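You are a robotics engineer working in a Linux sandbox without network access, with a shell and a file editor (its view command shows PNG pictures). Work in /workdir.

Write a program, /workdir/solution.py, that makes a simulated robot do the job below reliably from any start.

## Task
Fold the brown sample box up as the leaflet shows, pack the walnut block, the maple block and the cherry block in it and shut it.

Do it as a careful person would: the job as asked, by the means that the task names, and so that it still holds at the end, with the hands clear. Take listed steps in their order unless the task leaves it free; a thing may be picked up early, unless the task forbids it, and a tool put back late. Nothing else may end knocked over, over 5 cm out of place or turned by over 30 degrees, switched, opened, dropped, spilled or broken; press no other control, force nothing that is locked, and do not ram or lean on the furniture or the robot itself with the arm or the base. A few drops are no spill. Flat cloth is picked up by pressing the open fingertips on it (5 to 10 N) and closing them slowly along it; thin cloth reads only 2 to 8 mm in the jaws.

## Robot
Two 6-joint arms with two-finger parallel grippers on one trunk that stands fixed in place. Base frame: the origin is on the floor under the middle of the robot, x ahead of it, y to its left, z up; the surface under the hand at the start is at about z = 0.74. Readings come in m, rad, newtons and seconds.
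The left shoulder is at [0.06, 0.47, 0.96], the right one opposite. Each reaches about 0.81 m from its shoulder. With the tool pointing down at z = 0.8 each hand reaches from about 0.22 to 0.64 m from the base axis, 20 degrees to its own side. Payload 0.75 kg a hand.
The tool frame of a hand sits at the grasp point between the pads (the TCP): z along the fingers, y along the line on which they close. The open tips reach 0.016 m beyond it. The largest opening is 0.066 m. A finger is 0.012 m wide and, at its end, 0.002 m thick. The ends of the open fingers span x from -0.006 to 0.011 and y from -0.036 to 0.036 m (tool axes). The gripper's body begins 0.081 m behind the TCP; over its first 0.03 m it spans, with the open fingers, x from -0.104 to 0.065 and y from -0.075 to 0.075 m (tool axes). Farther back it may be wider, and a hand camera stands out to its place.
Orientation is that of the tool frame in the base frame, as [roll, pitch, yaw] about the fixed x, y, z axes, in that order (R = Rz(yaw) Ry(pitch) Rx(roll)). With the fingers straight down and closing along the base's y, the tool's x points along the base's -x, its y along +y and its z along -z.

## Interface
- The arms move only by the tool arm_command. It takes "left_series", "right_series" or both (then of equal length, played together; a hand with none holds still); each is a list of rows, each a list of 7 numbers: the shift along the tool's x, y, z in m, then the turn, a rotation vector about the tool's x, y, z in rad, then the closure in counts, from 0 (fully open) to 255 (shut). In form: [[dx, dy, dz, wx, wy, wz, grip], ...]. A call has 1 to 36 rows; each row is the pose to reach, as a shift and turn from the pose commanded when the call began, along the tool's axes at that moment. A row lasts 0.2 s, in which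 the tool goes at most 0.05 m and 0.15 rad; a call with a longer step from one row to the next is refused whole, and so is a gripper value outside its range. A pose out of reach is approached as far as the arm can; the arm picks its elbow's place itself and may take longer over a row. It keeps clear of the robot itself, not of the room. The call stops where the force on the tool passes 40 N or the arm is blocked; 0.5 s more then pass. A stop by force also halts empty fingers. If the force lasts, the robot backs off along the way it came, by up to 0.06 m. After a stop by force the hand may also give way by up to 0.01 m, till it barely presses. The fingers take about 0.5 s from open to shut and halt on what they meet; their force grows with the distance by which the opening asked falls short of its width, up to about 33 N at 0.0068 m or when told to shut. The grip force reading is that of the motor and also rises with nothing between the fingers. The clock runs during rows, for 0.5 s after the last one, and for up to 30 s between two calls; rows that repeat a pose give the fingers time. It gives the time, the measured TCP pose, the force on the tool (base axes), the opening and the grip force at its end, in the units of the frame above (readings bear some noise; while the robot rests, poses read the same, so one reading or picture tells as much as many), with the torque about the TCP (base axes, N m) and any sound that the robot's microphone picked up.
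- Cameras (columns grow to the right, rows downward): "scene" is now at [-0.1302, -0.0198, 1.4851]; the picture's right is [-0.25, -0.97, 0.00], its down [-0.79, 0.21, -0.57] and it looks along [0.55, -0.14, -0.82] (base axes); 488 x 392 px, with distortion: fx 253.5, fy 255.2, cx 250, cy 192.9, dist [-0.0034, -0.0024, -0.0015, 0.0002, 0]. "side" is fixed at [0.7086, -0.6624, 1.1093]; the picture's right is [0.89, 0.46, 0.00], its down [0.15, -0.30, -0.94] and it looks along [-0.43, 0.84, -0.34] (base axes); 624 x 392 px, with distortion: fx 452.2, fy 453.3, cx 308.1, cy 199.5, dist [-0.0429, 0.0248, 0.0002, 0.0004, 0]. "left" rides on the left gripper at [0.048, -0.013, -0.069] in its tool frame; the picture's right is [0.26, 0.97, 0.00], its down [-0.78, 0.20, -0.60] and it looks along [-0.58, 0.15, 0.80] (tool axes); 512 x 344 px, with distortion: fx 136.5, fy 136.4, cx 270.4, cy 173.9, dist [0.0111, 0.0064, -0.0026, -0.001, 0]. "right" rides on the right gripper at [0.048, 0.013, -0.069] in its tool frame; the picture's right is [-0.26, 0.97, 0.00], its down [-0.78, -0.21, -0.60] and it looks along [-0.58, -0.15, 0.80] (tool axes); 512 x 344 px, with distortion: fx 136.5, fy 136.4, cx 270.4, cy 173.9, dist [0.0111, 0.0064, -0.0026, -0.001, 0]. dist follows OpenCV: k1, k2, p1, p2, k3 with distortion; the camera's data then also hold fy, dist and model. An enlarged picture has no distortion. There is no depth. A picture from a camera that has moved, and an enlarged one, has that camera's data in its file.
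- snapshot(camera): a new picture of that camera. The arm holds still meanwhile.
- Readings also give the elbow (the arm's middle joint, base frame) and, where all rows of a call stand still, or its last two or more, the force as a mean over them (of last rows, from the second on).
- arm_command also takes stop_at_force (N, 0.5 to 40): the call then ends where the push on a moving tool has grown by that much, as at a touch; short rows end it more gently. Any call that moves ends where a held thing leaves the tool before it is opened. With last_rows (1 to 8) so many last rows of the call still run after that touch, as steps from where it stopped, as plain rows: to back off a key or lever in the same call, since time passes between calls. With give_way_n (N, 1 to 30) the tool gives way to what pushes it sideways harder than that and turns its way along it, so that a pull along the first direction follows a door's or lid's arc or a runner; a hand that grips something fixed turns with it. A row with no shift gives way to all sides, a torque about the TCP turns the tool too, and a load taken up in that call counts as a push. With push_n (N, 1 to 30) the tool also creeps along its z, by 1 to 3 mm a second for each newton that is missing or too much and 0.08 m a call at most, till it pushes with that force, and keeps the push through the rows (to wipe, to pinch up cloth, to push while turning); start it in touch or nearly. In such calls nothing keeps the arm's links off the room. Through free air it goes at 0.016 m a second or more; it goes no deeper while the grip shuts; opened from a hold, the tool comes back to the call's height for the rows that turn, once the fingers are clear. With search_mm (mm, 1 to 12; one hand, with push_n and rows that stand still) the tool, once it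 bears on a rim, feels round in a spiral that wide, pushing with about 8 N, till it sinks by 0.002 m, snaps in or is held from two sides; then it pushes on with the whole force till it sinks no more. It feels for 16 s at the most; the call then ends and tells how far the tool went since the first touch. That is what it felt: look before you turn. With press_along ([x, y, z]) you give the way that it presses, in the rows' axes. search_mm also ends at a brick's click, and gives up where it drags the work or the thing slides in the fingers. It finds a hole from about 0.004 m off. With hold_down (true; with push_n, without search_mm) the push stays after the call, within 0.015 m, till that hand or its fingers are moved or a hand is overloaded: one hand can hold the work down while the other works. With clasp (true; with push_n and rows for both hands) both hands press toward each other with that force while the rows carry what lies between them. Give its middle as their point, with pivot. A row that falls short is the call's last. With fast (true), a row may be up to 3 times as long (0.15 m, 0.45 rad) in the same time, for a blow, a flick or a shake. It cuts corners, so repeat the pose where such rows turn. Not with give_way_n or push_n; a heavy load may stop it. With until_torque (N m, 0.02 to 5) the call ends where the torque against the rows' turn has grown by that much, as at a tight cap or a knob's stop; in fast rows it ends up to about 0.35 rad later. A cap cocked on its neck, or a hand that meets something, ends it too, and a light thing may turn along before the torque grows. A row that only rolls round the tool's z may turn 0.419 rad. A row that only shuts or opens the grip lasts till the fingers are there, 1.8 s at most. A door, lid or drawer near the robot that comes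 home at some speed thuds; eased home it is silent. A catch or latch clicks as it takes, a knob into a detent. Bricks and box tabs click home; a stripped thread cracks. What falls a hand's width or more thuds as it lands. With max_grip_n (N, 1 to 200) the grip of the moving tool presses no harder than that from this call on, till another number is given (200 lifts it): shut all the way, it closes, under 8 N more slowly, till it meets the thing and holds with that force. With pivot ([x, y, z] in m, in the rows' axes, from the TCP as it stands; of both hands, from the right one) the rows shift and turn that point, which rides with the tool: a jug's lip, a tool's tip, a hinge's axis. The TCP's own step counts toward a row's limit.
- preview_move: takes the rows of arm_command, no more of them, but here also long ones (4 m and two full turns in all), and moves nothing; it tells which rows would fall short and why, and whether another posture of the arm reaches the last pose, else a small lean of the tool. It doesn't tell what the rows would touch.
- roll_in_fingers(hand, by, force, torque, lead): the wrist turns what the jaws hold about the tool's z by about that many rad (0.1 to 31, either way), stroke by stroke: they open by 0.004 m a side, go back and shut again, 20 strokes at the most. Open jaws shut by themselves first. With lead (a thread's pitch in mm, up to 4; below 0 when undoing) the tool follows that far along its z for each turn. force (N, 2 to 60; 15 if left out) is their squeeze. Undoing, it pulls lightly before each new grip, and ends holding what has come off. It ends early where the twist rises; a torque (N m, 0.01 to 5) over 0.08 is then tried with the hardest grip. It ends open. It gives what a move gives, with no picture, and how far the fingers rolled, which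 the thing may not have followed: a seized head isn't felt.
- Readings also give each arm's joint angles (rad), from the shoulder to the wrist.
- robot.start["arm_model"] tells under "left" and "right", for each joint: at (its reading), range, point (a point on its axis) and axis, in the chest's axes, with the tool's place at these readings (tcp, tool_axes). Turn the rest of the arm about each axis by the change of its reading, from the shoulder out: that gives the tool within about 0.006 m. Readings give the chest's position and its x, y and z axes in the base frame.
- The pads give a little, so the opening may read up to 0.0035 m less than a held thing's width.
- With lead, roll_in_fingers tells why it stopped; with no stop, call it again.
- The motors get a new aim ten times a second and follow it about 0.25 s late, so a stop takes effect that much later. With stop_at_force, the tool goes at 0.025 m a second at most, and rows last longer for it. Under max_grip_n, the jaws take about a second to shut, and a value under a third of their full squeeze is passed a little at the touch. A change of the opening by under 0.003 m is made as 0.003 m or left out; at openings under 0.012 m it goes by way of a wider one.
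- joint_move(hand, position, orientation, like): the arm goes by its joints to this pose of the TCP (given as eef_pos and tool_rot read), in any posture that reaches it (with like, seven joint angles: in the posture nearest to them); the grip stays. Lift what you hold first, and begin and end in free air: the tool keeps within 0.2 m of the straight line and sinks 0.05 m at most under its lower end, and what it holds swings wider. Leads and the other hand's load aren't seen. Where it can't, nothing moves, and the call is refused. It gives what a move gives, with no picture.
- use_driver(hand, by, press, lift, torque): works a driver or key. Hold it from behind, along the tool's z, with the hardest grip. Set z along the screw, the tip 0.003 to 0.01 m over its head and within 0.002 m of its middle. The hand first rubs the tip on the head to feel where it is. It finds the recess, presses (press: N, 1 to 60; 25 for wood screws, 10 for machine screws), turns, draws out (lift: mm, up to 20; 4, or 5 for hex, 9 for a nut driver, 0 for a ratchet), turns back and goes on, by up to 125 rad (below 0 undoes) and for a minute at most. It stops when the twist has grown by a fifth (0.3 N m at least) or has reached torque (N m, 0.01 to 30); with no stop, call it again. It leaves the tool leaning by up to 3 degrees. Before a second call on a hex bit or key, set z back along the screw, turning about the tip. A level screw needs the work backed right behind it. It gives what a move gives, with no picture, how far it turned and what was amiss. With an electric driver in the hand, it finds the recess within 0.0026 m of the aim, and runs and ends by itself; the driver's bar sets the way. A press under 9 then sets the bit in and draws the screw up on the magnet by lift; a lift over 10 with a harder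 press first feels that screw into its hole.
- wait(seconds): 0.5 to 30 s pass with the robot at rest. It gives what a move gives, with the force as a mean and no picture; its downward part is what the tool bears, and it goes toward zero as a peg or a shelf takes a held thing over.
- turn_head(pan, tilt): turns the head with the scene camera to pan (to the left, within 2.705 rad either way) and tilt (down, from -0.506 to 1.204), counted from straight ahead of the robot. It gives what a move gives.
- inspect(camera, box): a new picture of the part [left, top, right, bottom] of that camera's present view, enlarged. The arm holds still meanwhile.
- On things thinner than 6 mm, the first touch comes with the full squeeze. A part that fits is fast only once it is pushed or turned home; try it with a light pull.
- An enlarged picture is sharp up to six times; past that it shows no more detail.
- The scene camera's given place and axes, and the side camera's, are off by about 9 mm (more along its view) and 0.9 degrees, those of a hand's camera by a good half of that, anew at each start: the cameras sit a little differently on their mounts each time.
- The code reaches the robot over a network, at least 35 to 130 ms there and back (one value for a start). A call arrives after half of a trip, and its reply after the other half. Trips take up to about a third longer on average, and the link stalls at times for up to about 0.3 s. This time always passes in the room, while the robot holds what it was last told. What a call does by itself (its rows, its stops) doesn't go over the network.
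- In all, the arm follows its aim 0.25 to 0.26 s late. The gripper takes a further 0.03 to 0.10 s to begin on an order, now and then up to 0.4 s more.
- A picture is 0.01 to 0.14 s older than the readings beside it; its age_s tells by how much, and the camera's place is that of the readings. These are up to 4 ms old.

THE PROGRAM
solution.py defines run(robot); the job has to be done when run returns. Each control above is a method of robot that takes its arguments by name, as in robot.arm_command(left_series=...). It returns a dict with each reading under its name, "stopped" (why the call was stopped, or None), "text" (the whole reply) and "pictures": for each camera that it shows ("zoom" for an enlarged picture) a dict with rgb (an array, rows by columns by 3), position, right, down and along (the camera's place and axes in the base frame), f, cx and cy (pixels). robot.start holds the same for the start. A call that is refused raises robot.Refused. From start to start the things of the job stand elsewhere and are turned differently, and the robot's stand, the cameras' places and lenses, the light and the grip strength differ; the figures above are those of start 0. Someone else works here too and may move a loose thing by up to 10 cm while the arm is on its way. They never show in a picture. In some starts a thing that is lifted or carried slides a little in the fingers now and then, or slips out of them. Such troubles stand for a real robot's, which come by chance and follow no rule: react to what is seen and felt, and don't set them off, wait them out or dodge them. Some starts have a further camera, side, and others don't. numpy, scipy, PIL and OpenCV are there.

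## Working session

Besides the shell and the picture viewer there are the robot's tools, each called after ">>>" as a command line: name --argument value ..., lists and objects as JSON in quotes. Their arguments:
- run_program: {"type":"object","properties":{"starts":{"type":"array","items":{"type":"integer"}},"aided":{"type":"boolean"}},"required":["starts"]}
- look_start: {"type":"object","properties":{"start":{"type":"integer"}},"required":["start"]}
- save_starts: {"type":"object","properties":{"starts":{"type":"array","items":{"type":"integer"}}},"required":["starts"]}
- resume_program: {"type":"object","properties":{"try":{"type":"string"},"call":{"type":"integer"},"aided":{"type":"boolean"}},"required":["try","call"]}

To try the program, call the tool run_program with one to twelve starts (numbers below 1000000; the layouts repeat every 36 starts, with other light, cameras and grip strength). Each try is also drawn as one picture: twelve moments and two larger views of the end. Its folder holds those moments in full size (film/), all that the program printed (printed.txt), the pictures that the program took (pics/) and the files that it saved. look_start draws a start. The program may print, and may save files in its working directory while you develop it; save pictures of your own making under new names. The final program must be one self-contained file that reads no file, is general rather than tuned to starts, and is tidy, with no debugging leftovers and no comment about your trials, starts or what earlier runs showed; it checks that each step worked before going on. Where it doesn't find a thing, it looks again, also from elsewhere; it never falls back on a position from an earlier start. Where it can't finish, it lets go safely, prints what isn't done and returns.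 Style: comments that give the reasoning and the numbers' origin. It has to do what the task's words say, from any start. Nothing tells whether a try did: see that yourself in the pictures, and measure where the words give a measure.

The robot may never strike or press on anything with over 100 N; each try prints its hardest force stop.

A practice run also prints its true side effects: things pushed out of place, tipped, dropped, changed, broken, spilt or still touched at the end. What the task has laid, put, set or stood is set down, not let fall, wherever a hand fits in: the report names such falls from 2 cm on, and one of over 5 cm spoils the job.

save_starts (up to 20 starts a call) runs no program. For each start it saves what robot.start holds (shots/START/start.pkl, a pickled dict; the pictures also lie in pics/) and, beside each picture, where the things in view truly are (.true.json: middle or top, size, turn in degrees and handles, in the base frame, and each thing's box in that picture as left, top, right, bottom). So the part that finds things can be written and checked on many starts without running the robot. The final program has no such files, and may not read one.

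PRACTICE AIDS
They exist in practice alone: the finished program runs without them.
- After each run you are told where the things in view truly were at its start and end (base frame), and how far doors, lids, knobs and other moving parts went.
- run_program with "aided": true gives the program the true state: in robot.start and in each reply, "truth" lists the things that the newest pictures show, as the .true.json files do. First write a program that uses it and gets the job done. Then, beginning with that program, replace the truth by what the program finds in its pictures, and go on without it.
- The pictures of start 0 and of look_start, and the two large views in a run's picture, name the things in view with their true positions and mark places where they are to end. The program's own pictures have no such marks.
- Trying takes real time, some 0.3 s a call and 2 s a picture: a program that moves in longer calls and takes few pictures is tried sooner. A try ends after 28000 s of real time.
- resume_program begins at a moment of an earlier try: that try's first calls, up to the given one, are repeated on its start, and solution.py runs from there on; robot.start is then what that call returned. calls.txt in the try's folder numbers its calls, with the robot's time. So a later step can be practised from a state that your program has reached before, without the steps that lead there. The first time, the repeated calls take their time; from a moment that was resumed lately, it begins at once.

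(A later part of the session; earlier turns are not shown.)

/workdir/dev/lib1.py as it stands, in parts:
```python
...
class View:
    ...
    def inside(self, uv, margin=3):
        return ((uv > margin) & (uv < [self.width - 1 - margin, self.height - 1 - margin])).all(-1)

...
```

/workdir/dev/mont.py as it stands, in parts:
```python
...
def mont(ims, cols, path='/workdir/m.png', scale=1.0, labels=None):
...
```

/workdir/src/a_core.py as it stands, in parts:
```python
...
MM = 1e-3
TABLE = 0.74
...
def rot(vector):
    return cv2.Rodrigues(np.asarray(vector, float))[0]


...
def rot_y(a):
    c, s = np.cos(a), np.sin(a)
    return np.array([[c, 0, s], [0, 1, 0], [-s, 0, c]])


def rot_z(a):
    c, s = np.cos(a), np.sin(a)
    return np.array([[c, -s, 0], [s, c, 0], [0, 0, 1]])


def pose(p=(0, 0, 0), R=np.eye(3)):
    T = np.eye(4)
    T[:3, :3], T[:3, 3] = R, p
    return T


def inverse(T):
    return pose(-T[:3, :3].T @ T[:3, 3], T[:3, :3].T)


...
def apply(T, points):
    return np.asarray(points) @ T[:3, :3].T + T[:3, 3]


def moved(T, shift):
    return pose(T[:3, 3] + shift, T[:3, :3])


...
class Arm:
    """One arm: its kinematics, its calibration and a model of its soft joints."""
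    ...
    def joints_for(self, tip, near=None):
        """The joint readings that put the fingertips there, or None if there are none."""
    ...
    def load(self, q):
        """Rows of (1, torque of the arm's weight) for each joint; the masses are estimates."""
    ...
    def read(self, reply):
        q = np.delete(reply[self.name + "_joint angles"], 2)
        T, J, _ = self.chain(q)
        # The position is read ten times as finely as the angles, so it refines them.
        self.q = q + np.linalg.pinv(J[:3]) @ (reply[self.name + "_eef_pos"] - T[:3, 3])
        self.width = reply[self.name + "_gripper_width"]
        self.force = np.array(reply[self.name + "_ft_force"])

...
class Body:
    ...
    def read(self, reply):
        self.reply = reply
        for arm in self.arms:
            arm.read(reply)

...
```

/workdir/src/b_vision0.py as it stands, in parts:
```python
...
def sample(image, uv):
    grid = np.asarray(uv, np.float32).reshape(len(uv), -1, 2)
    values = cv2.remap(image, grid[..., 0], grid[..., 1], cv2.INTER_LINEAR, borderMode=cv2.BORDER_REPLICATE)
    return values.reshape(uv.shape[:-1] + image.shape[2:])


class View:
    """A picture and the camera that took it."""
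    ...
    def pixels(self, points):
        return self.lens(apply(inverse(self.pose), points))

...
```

```bash
cd /workdir; cat dev/cal_exp.py dev/exp_base.py dev/prim.py dev/mk.sh
```

```text
def park(arm): return pose([0.32,-0.40*arm.sign,1.0],lean(0,0,0))
CALPOSES=[(0.32,0.22,0.88,90,10,60),(0.38,0.10,0.85,170,30,0),(0.36,0.0,0.85,115,30,30),(0.33,0.10,0.86,120,15,-40),(0.30,0.18,0.86,-30,15,-70),(0.40,0.12,0.85,60,30,-70),(0.34,0.02,0.84,120,25,-130),(0.33,0.16,0.86,70,45,-90)]
def hand_view(body,arm):
    v=View(body.robot.snapshot(camera=arm.name)['pictures'][arm.name])
    v.cam=inverse(arm.chain(arm.q)[0]@TIP)@v.told
    v.pose=arm.tip()@v.cam@arm.mount
    for s in (1,-1): v.hide(apply(arm.tip(),finger_corners(s,arm.width)),9)
    return v
def do_cal(body,B0,verbose=True):
    shots=[];blank=np.array([B0[0,3],B0[1,3],np.arctan2(B0[1,0],B0[0,0])]);B=B0
    for arm in body.arms: body.fix_aim(arm,park(arm))
    for arm in body.arms:
        m=-arm.sign
        for k,(x,y,z,az,tilt,jaws) in enumerate(CALPOSES):
            T=pose([x,m*y,z],lean(m*az,tilt,m*jaws))
            body.move({arm:[Point(T,step=0.035,by_joints=True)]},learn=True)
            e=(arm.tip()-T)[:3,3]*1000
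            v=hand_view(body,arm)
            X,info,n,share=search_blank(v,inverse(v.pose)@B)
            pe=(B@inverse(X)@inverse(v.cam@arm.mount)-arm.tip())[:3,3]*1000
            if verbose: print(arm.name,k,'track',e.round(1),'fit',n,round(share,2),'pred err',pe.round(1))
            if n>40 and share>0.7:
                shots.append((arm,arm.q.copy(),v.cam,X,info))
                B,chi=calibrate(body.arms,shots,blank)
        body.move({arm:[Point(park(arm),step=0.04,by_joints=True)]},learn=True)
    print('chi',chi.round(1));print('B',B[:3,3],np.degrees(np.arctan2(B[1,0],B[0,0])),'true',B0[:3,3])
    for arm in body.arms: print(arm.name,'off',(arm.offsets*1000).round(),'shift',(arm.shift*1000).round(1),'mount',(untwist(arm.mount)*1000).round(1),'sag',(arm.sag[:,0]*1000).round(1),'fr',(arm.friction[:,0]*1000).round(1))
    return B,shots

def resume(robot,path):
    d=pickle.load(open(path,'rb'))
    robot=Rec(robot); body=Body(robot)
    for a,c in zip(body.arms,d['cal']): a.__dict__.update(c)
    body.read(robot.start)
    for a,c in zip(body.arms,d['cal']):
        if 'planned' not in c: a.planned=a.q.copy()
    st=d['start']['truth']; st=st['things'] if isinstance(st,dict) else st
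    b=[x for x in st if x['name']=='brown sample box'][0]
    G=d.get('G'); 
    if G is None: G=d['B']@inverse(on_table(b['centre'][0],b['centre'][1],np.radians(b['yaw'])))
    robot.G=G
    for k,v in d.get('truth',{}).items(): robot.truth.setdefault(k,v)
    return robot,body,G
def finish(robot,body):
    robot.save(cal=[dict(a.__dict__) for a in body.arms],G=robot.G,truth=robot.truth)
def zoom(robot,P,half=0.2):
    v=View(robot.snapshot(camera='scene')['pictures']['scene']) if not hasattr(zoom,'v') else zoom.v
    zoom.v=v
    u=v.pixels(np.array(P,float)); s=max(half*v.f[0]/np.linalg.norm(P-v.pose[:3,3]),41)
    return robot.inspect(camera='scene',box=[int(u[0]-s),int(u[1]-s*.8),int(u[0]+s),int(u[1]+s*.8)])
def side(robot,P,half=0.2):
    v=View(robot.snapshot(camera='side')['pictures']['side']) if not hasattr(side,'v') else side.v
    side.v=v
    u=v.pixels(np.array(P,float)); s=max(half*v.f[0]/np.linalg.norm(P-v.pose[:3,3]),52)
    return robot.inspect(camera='side',box=[int(u[0]-s),int(u[1]-s*.63),int(u[0]+s),int(u[1]+s*.63)])
def at(B,p,R,finger=0,w=OPEN):
    "tip pose so that the end of one finger (pad side) is at p (mm, box frame, z from table)"
    R=B[:3,:3]@R
    return pose(apply(B,np.array(p,float)*MM-[0,0,CARD/2])-R[:,1]*finger*w/2,R)
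def where(B,arm,finger=0):
    T=arm.tip(); return ((apply(inverse(B),T[:3,3]+T[:3,1]*finger*arm.width/2)+[0,0,CARD/2])/MM).round(1)

def handzoom(robot,arm,P,half=0.03):
    if not hasattr(handzoom,'v'): handzoom.v={}
    if arm.name not in handzoom.v:
        v=View(robot.snapshot(camera=arm.name)['pictures'][arm.name]); v.cam=inverse(arm.chain(arm.q)[0]@TIP)@v.told; handzoom.v[arm.name]=v
    v=handzoom.v[arm.name]; v.pose=arm.tip()@v.cam@arm.mount
    u=v.pixels(np.array(P,float)); s=max(half*v.f[0]/np.linalg.norm(P-v.pose[:3,3]),43)
    u=np.clip(u,[s,s*.67],[511-s,343-s*.67])
    return robot.inspect(camera=arm.name,box=[int(u[0]-s),int(u[1]-s*.67),int(u[0]+s),int(u[1]+s*.67)])
def raw(body,arm,aim,n=1,**o):
    back=inverse(arm.chain(arm.aim)[0]); rows=[untwist(back@arm.chain(arm.aim+(aim-arm.aim)*(k+1)/n)[0]).tolist()+[int(round(255*(1-arm.opening/OPEN)))] for k in range(n)]
    body.read(body.robot.arm_command(**{arm.name+'_series':rows},**o)); arm.aim=aim.copy()
def show(tag,body,arm):
    T,J,P=arm.chain(arm.q); Jw=np.cross(J[3:,:3].T,P[2]-P[[0,0,1]]); M=np.array(body.reply[arm.name+'_torque'])
    print(tag,((arm.aim-arm.q)*1e3).round(0).astype(int),'z %.1f'%((arm.tip()[2,3]-TABLE)*1e3),(Jw@arm.force).round(1),(J[3:].T@M)[3:].round(2))
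def jaws(body,arm,w,n=2,**o):
    arm.opening=w; raw(body,arm,arm.aim,n,**o)
def frame(B,p,head):
    "panel frame: origin on the table below the crease, x outward"
    return moved(B,[0,0,-CARD/2])@pose(np.r_[p,0]*MM,rot_z(np.radians(head)))
def span(F,inner,outer,f,side=0):
    "tip pose with toes at inner and outer (u,w in mm); f=+1: tool y points outward"
    a,b=np.array([inner[0],0,inner[1]])*MM,np.array([outer[0],0,outer[1]])*MM
    y=unit(b-a); z=np.array([y[2],0,-y[0]]); Rm=rot(y*np.radians(side))@np.column_stack([np.cross(f*y,z),f*y,z])
    return F@pose((a+b)/2,Rm),np.linalg.norm(b-a)
def toes(F,arm,f):
    T=inverse(F)@arm.tip(); return [((T[:3,3]+T[:3,1]*f*s*arm.width/2)/MM).round(1) for s in(-1,1)]
import copy
def mark(robot,body,name):
    n=getattr(robot,'__dict__').get('base',36)+robot.n
    robot.__dict__.setdefault('marks',{})[name]=dict(n=n,cal=copy.deepcopy([a.__dict__ for a in body.arms]),G=robot.G,truth=copy.deepcopy(robot.truth)); print('MARK',name,n)
def finish(robot,body):
    mark(robot,body,'end'); robot.save(marks=robot.marks,G=robot.G)
def resume_at(robot,run,name):
    m=pickle.load(open('/workdir/runs/%s/log.pkl'%run,'rb'))['marks'][name]
    robot=Rec(robot); body=Body(robot); robot.base=m['n']; robot.G=m['G']
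    for a,c in zip(body.arms,m['cal']): a.__dict__.update(c)
    body.read(robot.start)
    for k,v in m['truth'].items(): robot.truth.setdefault(k,v)
    return robot,body,robot.G
def cs(d): return np.cos(np.radians(d)),np.sin(np.radians(d))
def about_toe(F,u,b,width,f,side=0,w=3):
    "hand with the inner toe at (u,w), leaning inward by b"
    c,s=cs(b); return span(F,(u,w),(u+width*c,w+width*s),f,side)[0]
def stroke_path(F,u,r,th0,th1,b0,f,side,press,n=4):
    "inner toe fixed at u, the outer pad sticks to the panel's lower corner"
    def corner(th):
        c,s=cs(th); return np.array([r*c+1.5*s-u,1.5+r*s-1.5*c-3])
    v=corner(th0); c,s=cs(b0); up=-v[0]*s+v[1]*c
    out=[]
    for th in np.linspace(th0,th1,n+1):
        v=corner(th); width=np.sqrt(v@v-up*up); b=np.degrees(np.arctan2(v[1],v[0])-np.arctan2(up,width))
        out.append((Point(about_toe(F,u,b,width,f,side),push=(0,0,-press),step=0.004),b,width))
    return out
def fold_up(body,arm,F,r,f,side,over,rep):
    first=True
    for u,th0,th1,b0,press in ((r-60,0,25,-2.2,18),(r-55,10,52,-1,12)):
        T=about_toe(F,u,b0,66,f,side); path=stroke_path(F,u,r,th0,th1,b0,f,side,press)
        pre=[Point(moved(T,[0,0,0.06]),opening=OPEN,step=0.035,by_joints=True)] if first else []
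        body.move({arm:pre+[Point(moved(T,[0,0,0.004]),step=0.008),Point(T,step=0.002,push=(0,0,-press))]}); first=False
        body.move({arm:[Point(path[0][0].tip,opening=0.0,push=(0,0,-press),dwell=3)]},max_grip_n=11); rep('grip %.1f'%path[0][2])
        body.move({arm:[p[0] for p in path[1:]]}); rep('stroke b%.0f w%.1f'%path[-1][1:])
        T=about_toe(F,u+2,path[-1][1]-3,66,f,side,w=6)
        body.move({arm:[Point(path[-1][0].tip,opening=OPEN,step=0.004),Point(T,step=0.004,dwell=1)]})
    T=about_toe(F,-14,0,66,f,side,w=6)
    body.move({arm:[Point(T,step=0.008)]}); rep('set')
    pts=[Point(about_toe(F,-3,0,w,f,side,w=4),opening=w*MM,step=0.004) for w in (42,30,18)]+[Point(about_toe(F,-1.5,0,3,f,side,w=4.5),opening=0.0,step=0.004,dwell=3)]
    body.move({arm:pts},max_grip_n=25); rep('pinch')
    T0=arm.tip(arm.planned); H=F@pose([0,0,1.5*MM])
    turn=lambda b:H@pose(R=rot_y(-np.radians(b)))@inverse(H)@T0
    body.move({arm:[Point(turn(b),step=0.006) for b in (over/2,over)]}); rep('over')
    T=moved(turn(over-15),[0,0,0.003])
    body.move({arm:[Point(T,step=0.006),Point(T,opening=0.03,dwell=1),Point(moved(T,[0,0,0.06]),step=0.012)]}); rep('off')
def drag(body,arm,B,B1,p,R,press=8,rep=None):
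    T=at(B,(*p,3),R); T1=B1@inverse(B)@T
    body.move({arm:[Point(moved(T,[0,0,0.05]),opening=OPEN,step=0.035,by_joints=True),Point(moved(T,[0,0,0.004]),step=0.008),Point(T,step=0.002,push=(0,0,-press))]})
    if rep: rep('pressed')
    body.move({arm:[Point(T1,step=0.006,push=(0,0,-press))]})
    if rep: rep('dragged')
    body.move({arm:[Point(moved(T1,[0,0,0.04]),step=0.008)]})
def about(F,T,b):
    H=F@pose([0,0,1.5*MM]); return H@pose(R=rot_y(-np.radians(b)))@inverse(H)@T
def ear_crack(body,arm,B,sx,f,rep,angles=(25,50),grip=22,yaw=6):
    F=frame(B,(sx*81.5,-137.5),0 if sx>0 else 180)
    Fy=F@pose([1.3*MM,0,0],rot_z(sx*np.radians(yaw)))
    T=span(Fy,(0,0.3),(48,0.3),f)[0]
    body.move({arm:[Point(moved(T,[0,0,0.06]),opening=0.048,step=0.035,by_joints=True),Point(moved(T,[0,0,0.008]),step=0.008)]}); rep('above',F)
    e=(T[:3,3]-arm.tip()[:3,3])*[1,1,0]
    body.move({arm:[Point(moved(T,e),step=0.003)]}); rep('down',F)
    T=span(Fy,(1.4,0.3),(39.5,0.3),f)[0]
    body.move({arm:[Point(T,opening=0.0,dwell=3)]},max_grip_n=grip); rep('grip',F)
    last=0
    for b in angles:
        body.move({arm:[Point(about(F,T,a),step=0.006) for a in np.linspace(last,b,3)[1:]]}); rep(b,F); last=b
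    T=about(F,T,last-15)
    body.move({arm:[Point(T,step=0.006)]}); rep('back',F)
    body.move({arm:[Point(T,opening=0.044,dwell=1),Point(moved(T,-0.04*T[:3,2]),step=0.01)]}); rep('off',F)

def valley(F,r,th,f,side,u=-1.5,lift=0.5):
    "hand whose inner toe stays on the floor at u while the outer pad rides on the panel's edge"
    c,s=cs(th); x,z=r*c-(lift-1.5)*s,1.5+r*s+(lift-1.5)*c
    b=np.degrees(np.arctan2(z-3,x-u))
    return span(F,(u,3+2*max(np.sin(np.radians(b)),0)),(x,z),f,side)[0]
def crack(body,arm,F,r,f,side,rep,press=22,n1=9,n2=14,end=47,stages=(20,30)):
    T=valley(F,r,0,f,side,u=-4)
    body.move({arm:[Point(moved(T,[0,0,0.06]),opening=(r+13)*MM,step=0.035,by_joints=True),Point(moved(T,[0,0,0.005]),step=0.008),Point(T,step=0.003,push=(0,0,-6))]},max_grip_n=200); rep('down')
    jaws(body,arm,(r+4)*MM); rep('closed')
    body.move({arm:[Point(T,push=(0,0,-press),dwell=1)]}); rep('pressed')
    jaws(body,arm,(r-4)*MM,n=4,max_grip_n=n1); rep('grip')
    body.move({arm:[Point(valley(F,r,th,f,side,u=-4),step=0.004,push=(0,0,-press)) for th in (5,10)]}); rep(10)
    jaws(body,arm,(r-4)*MM,n=2,max_grip_n=n2); rep('grip2')
    for th in (*stages,end):
        if body.move({arm:[Point(valley(F,r,th,f,side),step=0.005,push=(0,0,-press))]}): rep('STOP'); break
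        rep(th)
    T=arm.tip(arm.planned)
    body.move({arm:[Point(moved(T,[0,0,0.003]),opening=OPEN),Point(moved(T,[0,0,0.003]),dwell=1)]},max_grip_n=200)
    body.move({arm:[Point(about_toe(F,-18,0,66,f,side,w=12),step=0.008)]}); rep('set')
def lift_off(body,arm,h=0.07):
    body.move({arm:[Point(moved(arm.tip(arm.planned),[0,0,h]),step=0.012)]})
def along(F,d,th,f,hand=None,side=0,off=0):
    "fingertip centre d mm from the crease on the panel at angle th; the hand lies along angle `hand`"
    hand=th if hand is None else hand
    c,s=cs(th); p=np.array([d*c+off*s,0,1.5+d*s-off*c])*MM
    c,s=cs(hand); z=np.array([-c,0,-s]); y=np.array([s,0,-c])
    return F@pose(p,rot(y*np.radians(side))@np.column_stack([np.cross(f*y,z),f*y,z]))
def hold(body,arm,B,p,R,press=20):
    body.move({arm:[Point(at(B,(*p,70),R),opening=0.0,step=0.035,by_joints=True),Point(at(B,(*p,9),R),step=0.012),Point(at(B,(*p,4.5),R),push=(0,0,-press),step=0.004)]},max_grip_n=200)
def outer_toe(F,x,z,w,f,tilt,side=0):
    "hand leaning outward by tilt with the outer toe at (x,z)"
    c,s=cs(tilt); return span(F,(x-w*c,z+w*s),(x,z),f,side)[0]
def lift_edge(body,arm,F,r,f,rep,grip=7,N=13,tilt=8,stages=(10,20,35,55),side=0):
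    out=F[:3,0]
    T=outer_toe(F,r+4,0.3,66,f,tilt,side)
    body.move({arm:[Point(moved(T,[0,0,0.07]),opening=OPEN,step=0.035,by_joints=True),Point(moved(T,[0,0,0.006]),step=0.012),Point(T,step=0.003,push=(0,0,-3))]},max_grip_n=200); rep('down')
    T=outer_toe(F,r,0.3,56,f,tilt,side); w=56
    body.move({arm:[Point(T,opening=0.054,push=-out*N*0.3+[0,0,-3],dwell=1),Point(T,opening=0.02,push=-out*N+[0,0,-3],dwell=4)]},max_grip_n=grip); rep('grip')
    last=0
    for th in stages:
        pts=[]
        for a in np.linspace(last,th,3)[1:]:
            c,s=cs(a); lift=3.8*min(a/15,1)
            pts.append(Point(outer_toe(F,r*c+1.0*s,1.5+r*s-1.0*c,w,f,tilt,side),step=0.005,push=-out*N+[0,0,(lift-N*s)/c]))
        last=th
        if body.move({arm:pts}): rep('STOP'); break
        rep(th)
        if body.reply[arm.name+'_gripper_force']<2: break
    T=moved(arm.tip(arm.planned),out*0.0)
    body.move({arm:[Point(T,opening=OPEN,dwell=1),Point(moved(T,out*0.02),step=0.008)]},max_grip_n=200); rep('set')
#!/bin/bash
# usage: mk.sh experiment.py
cd /workdir; cat src/a_core.py src/b_vision0.py src/z_dev.py dev/cal_exp.py dev/exp_base.py dev/prim.py > dev/lib1.py; cat dev/lib1.py $1 > solution.py
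```

```bash
cd /workdir; for f in e6 e8 e9 flat0 mont; do echo "--- $f"; cat dev/$f.py; done; cat shots/1/pics/000_scene.true.json 2>/dev/null | head -c 5000; ls shots/1 shots/1/pics
```

```text
--- e6
def run(robot):
    robot,body,G=resume(robot,'/workdir/runs/007_start1/log.pkl')
    L,R=body.arms
    try:
        robot.turn_head(pan=0.0,tilt=1.0)
        B=G@robot.box(); P=apply(B,[0,0.28,0.01])
        Rh=lean(-110,30,70)
        body.move({R:[Point(at(B,(0,110,40),Rh),opening=0.0,step=0.035,by_joints=True),Point(at(B,(0,110,7),Rh),step=0.008),Point(at(B,(0,110,6),Rh),push=(0,0,-16),step=0.008)]})
        Rl=lean(90,52,0); f=1
        def rep(t):
            zoom(robot,P,0.1); print(t,L.width,where(B,L,f),L.force,body.reply['left_gripper_force'],robot.state())
        body.move({L:[Point(at(B,(0,322,30),Rl,f),step=0.035,by_joints=True),Point(at(B,(0,322,5),Rl,f),step=0.006),Point(at(B,(0,319,1),Rl,f),step=0.002),Point(at(B,(0,315.5,1),Rl,f),step=0.002,push=(0,-5,-2))]})
        rep('in')
        jaws(body,L,0.006,n=5); rep('lift')
        body.move({L:[Point(moved(L.tip(L.planned),[0,0.012,0.0]),step=0.005),Point(at(B,(0,325,1,),Rl,f,0.03),opening=0.03,step=0.005)]}); rep('off')
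        B=G@robot.box(); F=frame(B,(0,279.2),90)
        body.move({L:[Point(at(B,(0,305,1.5),Rl,f,0.03),step=0.003)]}); rep('scoop')
        body.move({L:[Point(along(F,18,40,f),opening=0.0,step=0.004,dwell=2)]},max_grip_n=25); rep('pinch')
        body.move({L:[Point(along(F,18,a,f),step=0.006) for a in (55,70)]}); rep(70)
        mark(robot,body,'70'); last=70
        for top in (70,90,110,130,145):
            body.move({L:[Point(along(F,18,a,f),step=0.006) for a in np.arange(last,top+1,10)]}); rep('top %d'%top)
            back=max(top*0.6,40)
            body.move({L:[Point(along(F,18,a,f),step=0.006) for a in np.linspace(top,back,4)]+[Point(along(F,20,back,f),opening=0.03,dwell=2)]}); rep('   set')
            last=robot.truth['flap']['now']
            body.move({L:[Point(along(F,18,max(last,40),f),step=0.006),Point(along(F,18,max(last,40),f),opening=0.0,dwell=3)]}); last=10*int(max(last,40)/10+1)
    except Exception: traceback.print_exc()
    finish(robot,body)
--- e8
def run(robot):
    robot,body,G=resume_at(robot,'022_start1','140')
    L,R=body.arms
    try:
        B=G@robot.box(); P=apply(B,[0,0.28,0.01]); f=1; F=frame(B,(0,279.2),90)
        def rep(t):
            zoom(robot,P,0.1); print(t,L.width,*toes(F,L,f),L.force,robot.truth['flap']['now'])
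        def hold(top,secs):
            nonlocal F
            last=robot.truth['flap']['now']; F=frame(G@robot.box(),(0,279.2),90)
            body.move({L:[Point(along(F,18,last,f),step=0.006),Point(along(F,18,last,f),opening=0.0,dwell=3)]})
            body.move({L:[Point(along(F,18,a,f),step=0.006) for a in np.linspace(last,top,6)]})
            for k in range(secs//30): robot.wait(seconds=30)
            rep('top %d hold %d'%(top,secs))
            back=last+(top-last)*0.15
            body.move({L:[Point(along(F,18,a,f),step=0.006) for a in np.linspace(top,back,4)]+[Point(along(F,19,back,f),opening=0.036,dwell=2)]}); rep('   set')
        hold(140,30); hold(140,60); hold(140,120)
        robot.wait(seconds=30); rep('rest 30')
        hold(45,0); hold(140,0)
        lift_off(body,L,0.04)
        B=G@robot.box(); F=frame(B,(0,279.2),90); Rh=lean(-110,30,70)
        body.move({R:[Point(at(B,(0,30,40),Rh),opening=0.0,step=0.035,by_joints=True),Point(at(B,(0,30,7),Rh),step=0.008),Point(at(B,(0,30,6),Rh),push=(0,0,-12),step=0.008)]})
        T=along(F,26,80,f,90,off=14)
        body.move({L:[Point(moved(T,[0,0,0.03]),opening=0.0,step=0.01),Point(T,step=0.008)]}); rep('beside')
        for top in (160,175,185):
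            body.move({L:[Point(along(F,26,a,f,90,off=3),step=0.006) for a in np.linspace(90,top,7)]}); rep('push %d'%top)
            body.move({L:[Point(along(F,26,a,f,90,off=3),step=0.006) for a in np.linspace(top,90,5)]+[Point(T,step=0.008)]}); rep('   set')
    except Exception: traceback.print_exc()
    finish(robot,body)
--- e9
def run(robot):
    robot,body,G=resume(robot,'/workdir/runs/007_start1/log.pkl')
    L,R=body.arms
    try:
        robot.turn_head(pan=0.0,tilt=1.0)
        for arm,p,head,r,f,ho,hp,hR in ((R,(81.5,-30),0,45.1,-1,L,(-55,-25),lean(100,30,-90)),(L,(77,215),0,37.4,1,R,(-55,195),lean(-100,35,90))):
            robot.snapshot(camera='scene'); B=G@robot.box(); F=frame(B,p,head); print('---',p)
            def rep(t):
                zoom(robot,F[:3,3],0.16)
                print(t,'w %.1f'%(arm.width*1e3),toes(F,arm,f)[1],arm.force,body.reply[arm.name+'_gripper_force'],where(B,ho),robot.state())
            hold(body,ho,B,hp,hR)
            lift_edge(body,arm,F,r,f,rep); lift_off(body,arm); lift_off(body,ho)
            body.move({a:[Point(park(a),step=0.04,by_joints=True)] for a in (L,R)})
    except Exception: traceback.print_exc()
    finish(robot,body)
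--- flat0
import cv2
from b0 import *
HALF=[(0,-176.1),(27.5,-176.1),(29.5,-179),(60.5,-179),(62.5,-176.1),(76,-176.1),(78.6,-127.1),(82.5,-127.1),None,
      (84.2,-127.1),(84.2,-136.7),(114.8,-136.7),(124.7,-116.9),(124.7,-78.6),(126.6,-78.6),(126.6,78.6),(124.7,78.6),(124.7,110.3),(114.8,130.6),(84.2,130.6),None,
      (77.8,133.3),(84.2,134.4),(92.3,139.8),(102.2,151.5),(114.4,172.4),(114.4,258.4),(77.8,272.4),(77.8,279.6),(72.7,280),(61.2,316),(0,316),None,
      (26.9,-77),(26.9,-72.4),(63.3,-72.4),(63.3,-77),(26.9,-77)]
def flat_edges(step=4):
    P=[];N=[];I=[]
    for k,(a,b) in enumerate(zip(HALF[:-1],HALF[1:])):
        if a is None or b is None: continue
        a=np.array(a,float);b=np.array(b,float);L=np.linalg.norm(b-a)
        if L<6: continue
        t=(b-a)/L;n=np.array([t[1],-t[0]])
        m=max(1,int((L-3)/step))
        for s in (np.arange(m)+.5)/m:
            p=a+t*(1.5+s*(L-3))
            for sg in (1,-1):
                P.append([sg*p[0],p[1],0]);N.append([sg*n[0],n[1],0]);I.append(k)
    return np.array(P)/1000,np.array(N,float),np.array(I)
def campose(p): 
    R=np.column_stack([p['right'],p['down'],p['along']]);u,_,v=np.linalg.svd(R)
    return pose(p['position'],u@v)
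def project(p,Pc):
    z=np.maximum(Pc[:,2],1e-3);x=Pc[:,0]/z;y=Pc[:,1]/z
    if 'dist' in p:
        k1,k2,p1,p2,k3=p['dist'];r2=x*x+y*y;k=1+r2*(k1+r2*(k2+r2*k3))
        x,y=x*k+2*p1*x*y+p2*(r2+2*x*x),y*k+p1*(r2+2*y*y)+2*p2*x*y
    return np.column_stack([p['cx']+p['f']*x,p['cy']+p.get('fy',p['f'])*y])
def tf(T,P): return P@T[:3,:3].T+T[:3,3]
def twist(x): return pose(x[:3],rotv(x[3:]))
def samp(im,uv):
    s=uv.shape[:-1];m=uv.reshape(s[0],-1,2).astype(np.float32)
    return cv2.remap(im,m[...,0],m[...,1],cv2.INTER_LINEAR,borderMode=cv2.BORDER_REPLICATE).reshape(s+im.shape[2:])
def fit_flat(p,X,ranges=(24,16,10,6,4,3,2,2),off=(0,0),bad=None):
    "X: box top face in camera frame"
    P,N,I=flat_edges();rgb=p['rgb'].astype(np.float32)
    F=cv2.GaussianBlur(rgb[...,0]-rgb[...,2],(0,0),0.7);H,W=F.shape
    ok_im=np.ones((H,W),np.float32) if bad is None else (~bad).astype(np.float32)
    for rg in ranges:
        pr=lambda X,P:project(p,tf(X,P))+off
        uv=pr(X,P);Tn=np.cross(N,[0,0,1.]);t=pr(X,P+1e-4*Tn)-uv;t/=np.linalg.norm(t,axis=1)[:,None]+1e-12
        n=np.column_stack([t[:,1],-t[:,0]]);n*=np.sign(((pr(X,P+1e-4*N)-uv)*n).sum(1))[:,None]
        s=np.arange(-rg-1,rg+1.01,0.5)
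        Q=uv[:,None]+n[:,None]*s[None,:,None]
        v=samp(F,Q);okk=samp(ok_im,Q)
        g=(v[:,:-2]-v[:,2:])*(okk[:,1:-1]>0.99);k=np.clip(g.argmax(1),1,g.shape[1]-2);i=np.arange(len(k))
        a,b,c=g[i,k-1],g[i,k],g[i,k+1]
        d=s[1:-1][k]+0.25*np.clip((a-c)/np.minimum(a-2*b+c,-1e-6),-2,2)
        e=uv+n*d[:,None]
        ok=(b>4)&(tf(X,P)[:,2]>0.02)&(e>3).all(1)&(e[:,0]<W-4)&(e[:,1]<H-4)&(samp(ok_im,uv[:,None])[:,0]>0.99)
        if ok.sum()<12: return None
        for it in range(4):
            r=((e-pr(X,P))*n).sum(1)
            J=np.column_stack([((pr(twist(np.eye(6)[j]*1e-5)@X,P)-pr(X,P))*n).sum(1)/1e-5 for j in range(6)])
            w=ok/(1+(r/max(0.4,rg/4))**2)
            pri=np.diag([1/.01**2]*3+[1/.1**2]*3)*(rg/4)**2*(10 if rg>5 else 1)
            A=J.T@(J*w[:,None])+pri
            X=twist(np.linalg.solve(A,J.T@(w*r)))@X
    inl=ok&(np.abs(r)<1)
    return dict(X=X,n=inl.sum(),nok=ok.sum(),rms=np.sqrt((r[inl]**2).mean()),cov=np.linalg.inv(A)*0.3**2,uv=pr(X,P),ok=ok,inl=inl,e=e,P=P,nn=n,I=I,r=r)
--- mont
import numpy as np, cv2
def mont(ims, cols, path='/workdir/m.png', scale=1.0, labels=None):
    ims=[cv2.resize(i,None,fx=scale,fy=scale,interpolation=cv2.INTER_CUBIC if scale>1 else cv2.INTER_AREA) if scale!=1 else i for i in ims]
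    h=max(i.shape[0] for i in ims); w=max(i.shape[1] for i in ims)
    rows=(len(ims)+cols-1)//cols
    M=np.zeros((rows*h,cols*w,3),np.uint8)
    for k,i in enumerate(ims):
        y,x=(k//cols)*h,(k%cols)*w
        M[y:y+i.shape[0],x:x+i.shape[1]]=i[...,:3]
        if labels is not None: cv2.putText(M,str(labels[k]),(x+3,y+14),0,0.45,(255,255,0),1,cv2.LINE_AA)
    cv2.imwrite(path,M[...,::-1])
{"time_s": 0.0, "things": [{"name": "brown sample box", "centre": [0.334, -0.082, 0.741], "size": [0.163, 0.163, 0.003], "yaw": 2.0, "tilt": 0, "foot_top_z": [0.74, 0.743], "box": [254, 235, 303, 277]}, {"name": "walnut block", "centre": [0.494, 0.182, 0.749], "size": [0.1, 0.036, 0.018], "yaw": 78.0, "tilt": 0, "foot_top_z": [0.74, 0.758], "box": [198, 211, 224, 224]}, {"name": "brown sample box inside", "top": [0.334, -0.081, 0.743], "size": [0.136, 0.126], "yaw": 2.0}, {"name": "maple block", "centre": [0.54, -0.078, 0.749], "size": [0.1, 0.036, 0.018], "yaw": 50.0, "tilt": 0, "foot_top_z": [0.74, 0.758], "box": [261, 201, 285, 220]}, {"name": "cherry block", "centre": [0.526, -0.229, 0.749], "size": [0.1, 0.036, 0.018], "yaw": 152.0, "tilt": 0, "foot_top_z": [0.74, 0.758], "box": [301, 203, 317, 224]}, {"name": "brown sample box back wall", "centre": [0.33, 0.022, 0.741], "moves": "turns", "axis": [1.0, 0.03, 0.0], "pivot": [0.331, -0.001, 0.741], "now": -0.0, "shut_open": [90.0, 0.0], "box": [242, 236, 255, 277]}, {"name": "brown sample box lid", "centre": [0.327, 0.121, 0.741], "moves": "turns", "axis": [1.0, 0.03, 0.0], "pivot": [0.33, 0.044, 0.741], "now": 0.0, "shut_open": [90.0, 0.0], "box": [197, 237, 242, 276]}, {"name": "brown sample box right back ear", "centre": [0.434, 0.025, 0.741], "handles": [[0.429, 0.044, 0.741]], "moves": "turns", "axis": [1.0, 0.03, 0.0], "pivot":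 [0.436, -0.001, 0.741], "now": 0.0, "shut_open": [90.0, 0.0], "box": [242, 227, 255, 235]}, {"name": "brown sample box right lid wing", "centre": [0.421, 0.127, 0.741], "handles": [[0.433, 0.137, 0.741]], "moves": "turns", "axis": [0.03, -1.0, 0.0], "pivot": [0.404, 0.123, 0.741], "now": 0.0, "shut_open": [90.0, 0.0], "box": [205, 229, 241, 237]}, {"name": "brown sample box left lid wing", "centre": [0.233, 0.121, 0.741], "handles": [[0.221, 0.13, 0.741]], "moves": "turns", "axis": [-0.03, 1.0, 0.0], "pivot": [0.25, 0.118, 0.741], "now": 0.0, "shut_open": [90.0, 0.0], "box": [199, 275, 240, 285]}, {"name": "brown sample box left back ear", "centre": [0.226, 0.018, 0.741], "handles": [[0.235, 0.037, 0.741]], "moves": "turns", "axis": [1.0, 0.03, 0.0], "pivot": [0.226, -0.008, 0.741], "now": 0.0, "shut_open": [90.0, 0.0], "box": [241, 277, 257, 286]}, {"name": "brown sample box lid flap", "centre": [0.324, 0.215, 0.741], "handles": [[0.324, 0.226, 0.741]], "moves": "turns", "axis": [1.0, 0.03, 0.0], "pivot": [0.325, 0.197, 0.741], "now": 0.0, "shut_open": [90.0, 0.0], "box": [187, 239, 203, 274]}, {"name": "brown sample box right side", "centre": [0.438, -0.079, 0.741], "moves": "turns", "axis": [0.03, -1.0, 0.0], "pivot": [0.415, -0.08, 0.741], "now": 0.0, "shut_open": [90.0, 0.0], "box": [254, 226, 295, 236]}, {"name": "brown sample box left side", "centre": [0.23, -0.086, 0.741], "moves": "turns", "axis": [-0.03, 1.0, 0.0], "pivot": [0.252, -0.085, 0.741], "now": 0.0, "shut_open": [90.0, 0.0], "box": [256, 276, 304, 287]}, {"name": "brown sample box front wall", "centre": [0.337, -0.187, 0.741], "moves": "turns", "axis": [-1.0, -0.03, 0.0], "pivot": [0.336, -0.164, 0.741], "now": -0.0, "shut_open": [90.0, 0.0], "box": [296, 235, 317, 276]}, {"name": "brown sample box wall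 top", "centre": [0.338, -0.212, 0.741], "moves": "turns", "axis": [-1.0, -0.03, 0.0], "pivot": [0.338, -0.209, 0.741], "now": -0.0, "shut_open": [90.0, 0.0], "box": [307, 236, 318, 275]}]}shots/1:
pics
start.pkl

shots/1/pics:
000_left.json
000_left.png
000_left.true.json
000_right.json
000_right.png
000_right.true.json
000_scene.json
000_scene.png
000_scene.true.json
000_side.json
000_side.png
000_side.true.json
```

View /workdir/start0/pics/000_scene.png

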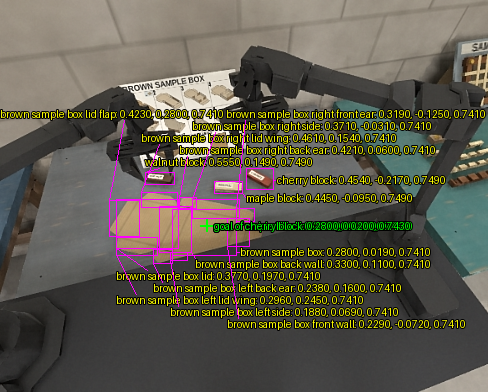

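View /workdir/start0/pics/000_side.png

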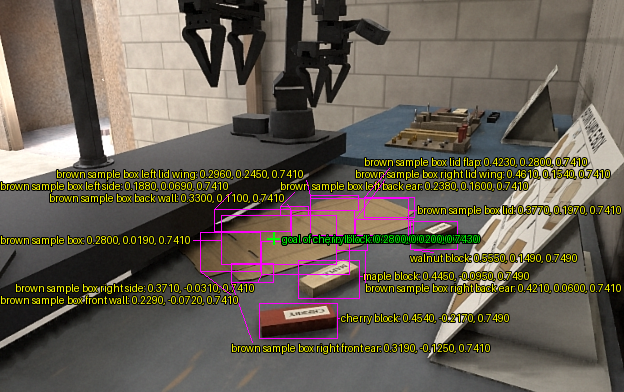

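```bash
cd /workdir; cat > src/b_box.py <<'EOF'


# ---------------------------------------------------------------- the box

CARD = 3 * MM


def mirrored(half):
    return half + [(-x, y) for x, y in half[::-1]]


def cut():
    """The flat blank as measured in enlarged pictures: for each panel its parent, a point of its
    crease, the heading from there across the panel, and its corners. In mm from the middle
    of the floor, with y toward the lid. Creases lie at half the card's thickness."""
    panels = {
        "floor": (None, (0, 0), 0, mirrored([(81.5, -81.5), (81.5, 81.5)])),
        "front wall": ("floor", (0, -81.5), -90, mirrored([(82.5, -126.5), (82.5, -81.5)])),
        "wall top": ("front wall", (0, -126.5), -90, mirrored([(78.6, -133.3), (78.6, -126.5)])),
        "inner wall": ("wall top", (0, -133.3), -90, mirrored([(76, -176.1), (78.3, -133.3)])),
        "back wall": ("floor", (0, 81.5), 90, mirrored([(82.5, 81.5), (82.5, 126.5)])),
        "lid": ("back wall", (0, 126.5), 90, mirrored([(77.8, 126.5), (77.8, 279.2)])),
        "flap": ("lid", (0, 279.2), 90, mirrored([(72.7, 279.2), (61.2, 316)]))}
    far = {
        "side": ("floor", (81.5, 0), 0, [(81.5, -78.6), (126.6, -78.6), (126.6, 78.6), (81.5, 78.6)]),
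        "front ear": ("side", (104.5, -78.3), -90, [(84.2, -136.7), (114.8, -136.7), (124.7, -116.9), (124.7, -78.3), (84.2, -78.3)]),
        "back ear": ("side", (104.5, 78.3), 90, [(84.2, 78.3), (124.7, 78.3), (124.7, 110.3), (114.8, 130.6), (84.2, 130.6)]),
        "wing": ("lid", (77, 215), 0, [(77, 133.3), (84.2, 134.4), (92.3, 139.8), (102.2, 151.5), (114.4, 172.4), (114.4, 258.4), (77, 272.4)])}
    for name, (parent, (x, y), out, corners) in far.items():
        panels["far " + name] = ("far " + parent if parent in far else parent, (x, y), out, corners)
        panels["near " + name] = ("near " + parent if parent in far else parent, (-x, y), 180 - out, [(-a, b) for a, b in corners[::-1]])
    return panels


PANELS = cut()
FLAT = {name: pose(np.r_[point, 0] * MM, rot_z(np.radians(out))) for name, (_, point, out, _) in PANELS.items()}
CORNERS = {name: apply(inverse(FLAT[name]), np.c_[panel[3], np.zeros(len(panel[3]))] * MM) for name, panel in PANELS.items()}
DEPTH = {name: corners[:, 0].max() / MM for name, corners in CORNERS.items()}


def on_table(x, y, yaw, height=CARD / 2):
    return pose([x, y, TABLE + height], rot_z(yaw))


def yaw_of(T):
    return np.arctan2(T[1, 0], T[0, 0])


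class Box:
    """Where the box's floor lies and how far each crease is folded, in degrees."""

    def __init__(self, place, angles=()):
        self.place = place
        self.angles = {**dict.fromkeys(PANELS, 0.0), **dict(angles)}

    def crease(self, name):
        """Frame on a panel's crease: x runs on from the parent, z is the parent's inside."""
        parent = PANELS[name][0]
        return self.place if parent is None else self.panel(parent) @ inverse(FLAT[parent]) @ FLAT[name]

    def panel(self, name):
        return self.crease(name) @ pose(R=rot_y(-np.radians(self.angles[name])))

    def corners(self, name):
        return apply(self.panel(name), CORNERS[name])

    def at(self, x, y, height=3):
        """The point at x, y mm in the floor's frame and so many mm over the table."""
        return apply(self.place, np.array([x, y, height]) * MM - [0, 0, CARD / 2])


def cos_sin(degrees):
    return np.cos(np.radians(degrees)), np.sin(np.radians(degrees))


def across(crease, u, z, tilt=0, toe=0, flip=1, aside=0):
    """Fingertip pose with the jaws closing across a crease and the hand tilted inward by `tilt`
    degrees. The point `toe` mm outward of the tips' middle lies at (u, z) mm from the crease.
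    `flip` says whether the tool's y points outward; `aside` leans the hand along the crease."""
    c, s = cos_sin(tilt)
    out, down = np.array([c, 0, s]), np.array([s, 0, -c])
    R = rot(np.radians(aside) * out) @ np.column_stack([np.cross(flip * out, down), flip * out, down])
    return crease @ pose((np.array([u, 0, z]) - toe * out) * MM, R)
EOF
cat > /tmp/t1.py <<'EOF'
import json,glob,sys
exec(open('/workdir/src/a_core.py').read()); exec(open('/workdir/src/b_box.py').read())
np.set_printoptions(precision=2,suppress=True,linewidth=170)
for s in range(12):
    T={}
    for f in glob.glob(f'/workdir/shots/{s}/pics/*.true.json'):
        for t in json.load(open(f))['things']: T[t['name']]=t
    print(s,[(n.split()[0][:2],*T[n]['centre'][:2],T[n]['yaw']) for n in ('brown sample box','walnut block','maple block','cherry block') if n in T])
b=Box(on_table(0.365,-0.04,0)); L,R=Arm('left'),Arm('right')
for name,arm,dy in (('far side',R,-40),('near side',R,-40),('far wing',L,0),('near wing',L,0),('flap',L,0),('wall top',R,0)):
    F=moved(b.crease(name),[0,dy*MM,0])
    for f in (1,-1):
        o=[]
        for u,t,w in ((-17,0,66),(-17,25,60),(-17,40,52),(-38,40,15)):
            q=arm.joints_for(across(F,u,1.5,t,-w/2,f)); o.append(None if q is None else q[3:])
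        print(name,f,*o)
EOF
python3 /tmp/t1.py
```

```text
0 [('br', 0.28, 0.019, -29.0), ('wa', 0.555, 0.149, -113.0), ('ma', 0.445, -0.095, -111.0), ('ch', 0.454, -0.217, -141.0)]
1 [('br', 0.334, -0.082, 2.0), ('wa', 0.494, 0.182, 78.0), ('ma', 0.54, -0.078, 50.0), ('ch', 0.526, -0.229, 152.0)]
2 [('br', 0.291, 0.064, -10.0), ('wa', 0.483, 0.154, 69.0), ('ma', 0.591, 0.263, -83.0), ('ch', 0.485, -0.045, 130.0)]
3 [('br', 0.311, -0.057, -2.0), ('wa', 0.584, 0.267, -34.0), ('ma', 0.503, 0.118, 54.0), ('ch', 0.529, -0.192, -130.0)]
4 [('br', 0.264, -0.061, -15.0), ('wa', 0.512, 0.217, 42.0), ('ma', 0.496, 0.022, 152.0), ('ch', 0.481, -0.134, 167.0)]
5 [('br', 0.329, 0.026, 23.0), ('wa', 0.564, 0.159, -75.0), ('ma', 0.552, 0.032, -17.0), ('ch', 0.608, -0.079, -91.0)]
6 [('br', 0.304, 0.015, -20.0), ('wa', 0.526, 0.192, 70.0), ('ma', 0.524, 0.056, -168.0), ('ch', 0.576, -0.135, -18.0)]
7 [('br', 0.33, 0.088, 9.0), ('wa', 0.491, 0.333, -2.0), ('ma', 0.527, 0.207, -79.0), ('ch', 0.539, 0.007, -150.0)]
8 [('br', 0.295, -0.061, 22.0), ('wa', 0.485, 0.214, 110.0), ('ma', 0.535, 0.028, -162.0), ('ch', 0.531, -0.069, 8.0)]
9 [('br', 0.314, 0.177, 17.0), ('wa', 0.529, 0.312, 109.0), ('ma', 0.514, 0.168, -90.0), ('ch', 0.512, -0.017, 89.0)]
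10 [('br', 0.298, 0.118, 10.0), ('wa', 0.491, 0.189, 42.0), ('ma', 0.522, 0.017, 81.0), ('ch', 0.469, -0.121, 111.0)]
11 [('br', 0.344, 0.081, -6.0), ('wa', 0.532, 0.178, -61.0), ('ma', 0.558, 0.007, -42.0), ('ch', 0.516, -0.171, 30.0)]
far side 1 [0.   1.17 2.34] [-0.53  0.72  2.84] [-1.07  0.66 -2.88] [-1.13  0.67 -2.74]
far side -1 [ 0.    1.18 -0.8 ] [-0.52  0.73 -0.3 ] [-1.06  0.67  0.25] [-1.12  0.68  0.39]
near side 1 [ 0.    0.81 -0.49] [ 0.36  1.24 -0.83] [ 0.49  1.53 -0.9 ] [ 0.47  1.62 -0.9 ]
near side -1 [0.   0.8  2.65] [0.36 1.23 2.3 ] [0.49 1.52 2.23] [0.47 1.6  2.23]
far wing 1 [-0.    0.95 -0.93] [-0.65  0.51 -0.26] [-1.4   0.53  0.54] [-1.47  0.55  0.71]
far wing -1 [-0.    0.94  2.2 ] [-0.66  0.5   2.89] [-1.42  0.52 -2.58] [-1.5   0.55 -2.41]
near wing 1 [-0.    0.62  2.51] [0.33 1.1  2.12] [0.42 1.4  2.04] [0.39 1.46 2.04]
near wing -1 [-0.    0.63 -0.62] [ 0.33  1.1  -1.01] [ 0.43  1.4  -1.09] [ 0.4   1.47 -1.09]
flap 1 [-0.    0.65  0.61] [-0.34  1.12  0.99] [-0.43  1.42  1.07] [-0.4   1.49  1.07]
flap -1 [-0.    0.64 -2.52] [-0.33  1.12 -2.14] [-0.43  1.41 -2.06] [-0.4   1.48 -2.06]
wall top 1 [ 0.    0.75 -2.38] [-0.28  1.28 -2.11] [-0.37  1.61 -2.07] [-0.36  1.72 -2.08]
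wall top -1 [0.   0.76 0.75] [-0.28  1.28  1.02] [-0.38  1.62  1.06] [-0.36  1.73  1.05]
```

```bash
cd /workdir; cat > /tmp/t2.py <<'EOF'
import pickle,sys
sys.path.insert(0,'/workdir/dev')
from mont import mont
exec(open('/workdir/src/a_core.py').read()); exec(open('/workdir/src/b_vision0.py').read())
ims=[]
for s in (0,2,5,7,9,11):
    d=pickle.load(open(f'/workdir/shots/{s}/start.pkl','rb')); v=View(d['pictures']['scene'])
    X,Y=np.meshgrid(np.arange(0.95,0.05,-0.003),np.arange(0.9,-0.9,-0.003),indexing='ij')
    uv=v.pixels(np.stack([X,Y,X*0+TABLE],-1)); im=(sample(v.rgb,uv)*v.inside(uv,0)[...,None]).astype(np.uint8).copy()
    for x in np.arange(0.2,0.9,0.1):
        for y in np.arange(-0.8,0.81,0.1): cv2.circle(im,(int((0.9-y)/0.003),int((0.95-x)/0.003)),1,(255,0,0) if abs(y)<.01 or abs(x-.5)<.01 else (0,255,0),-1)
    ims.append(im)
mont(ims,2)
EOF
python3 /tmp/t2.py
```

```text
(no output)
```

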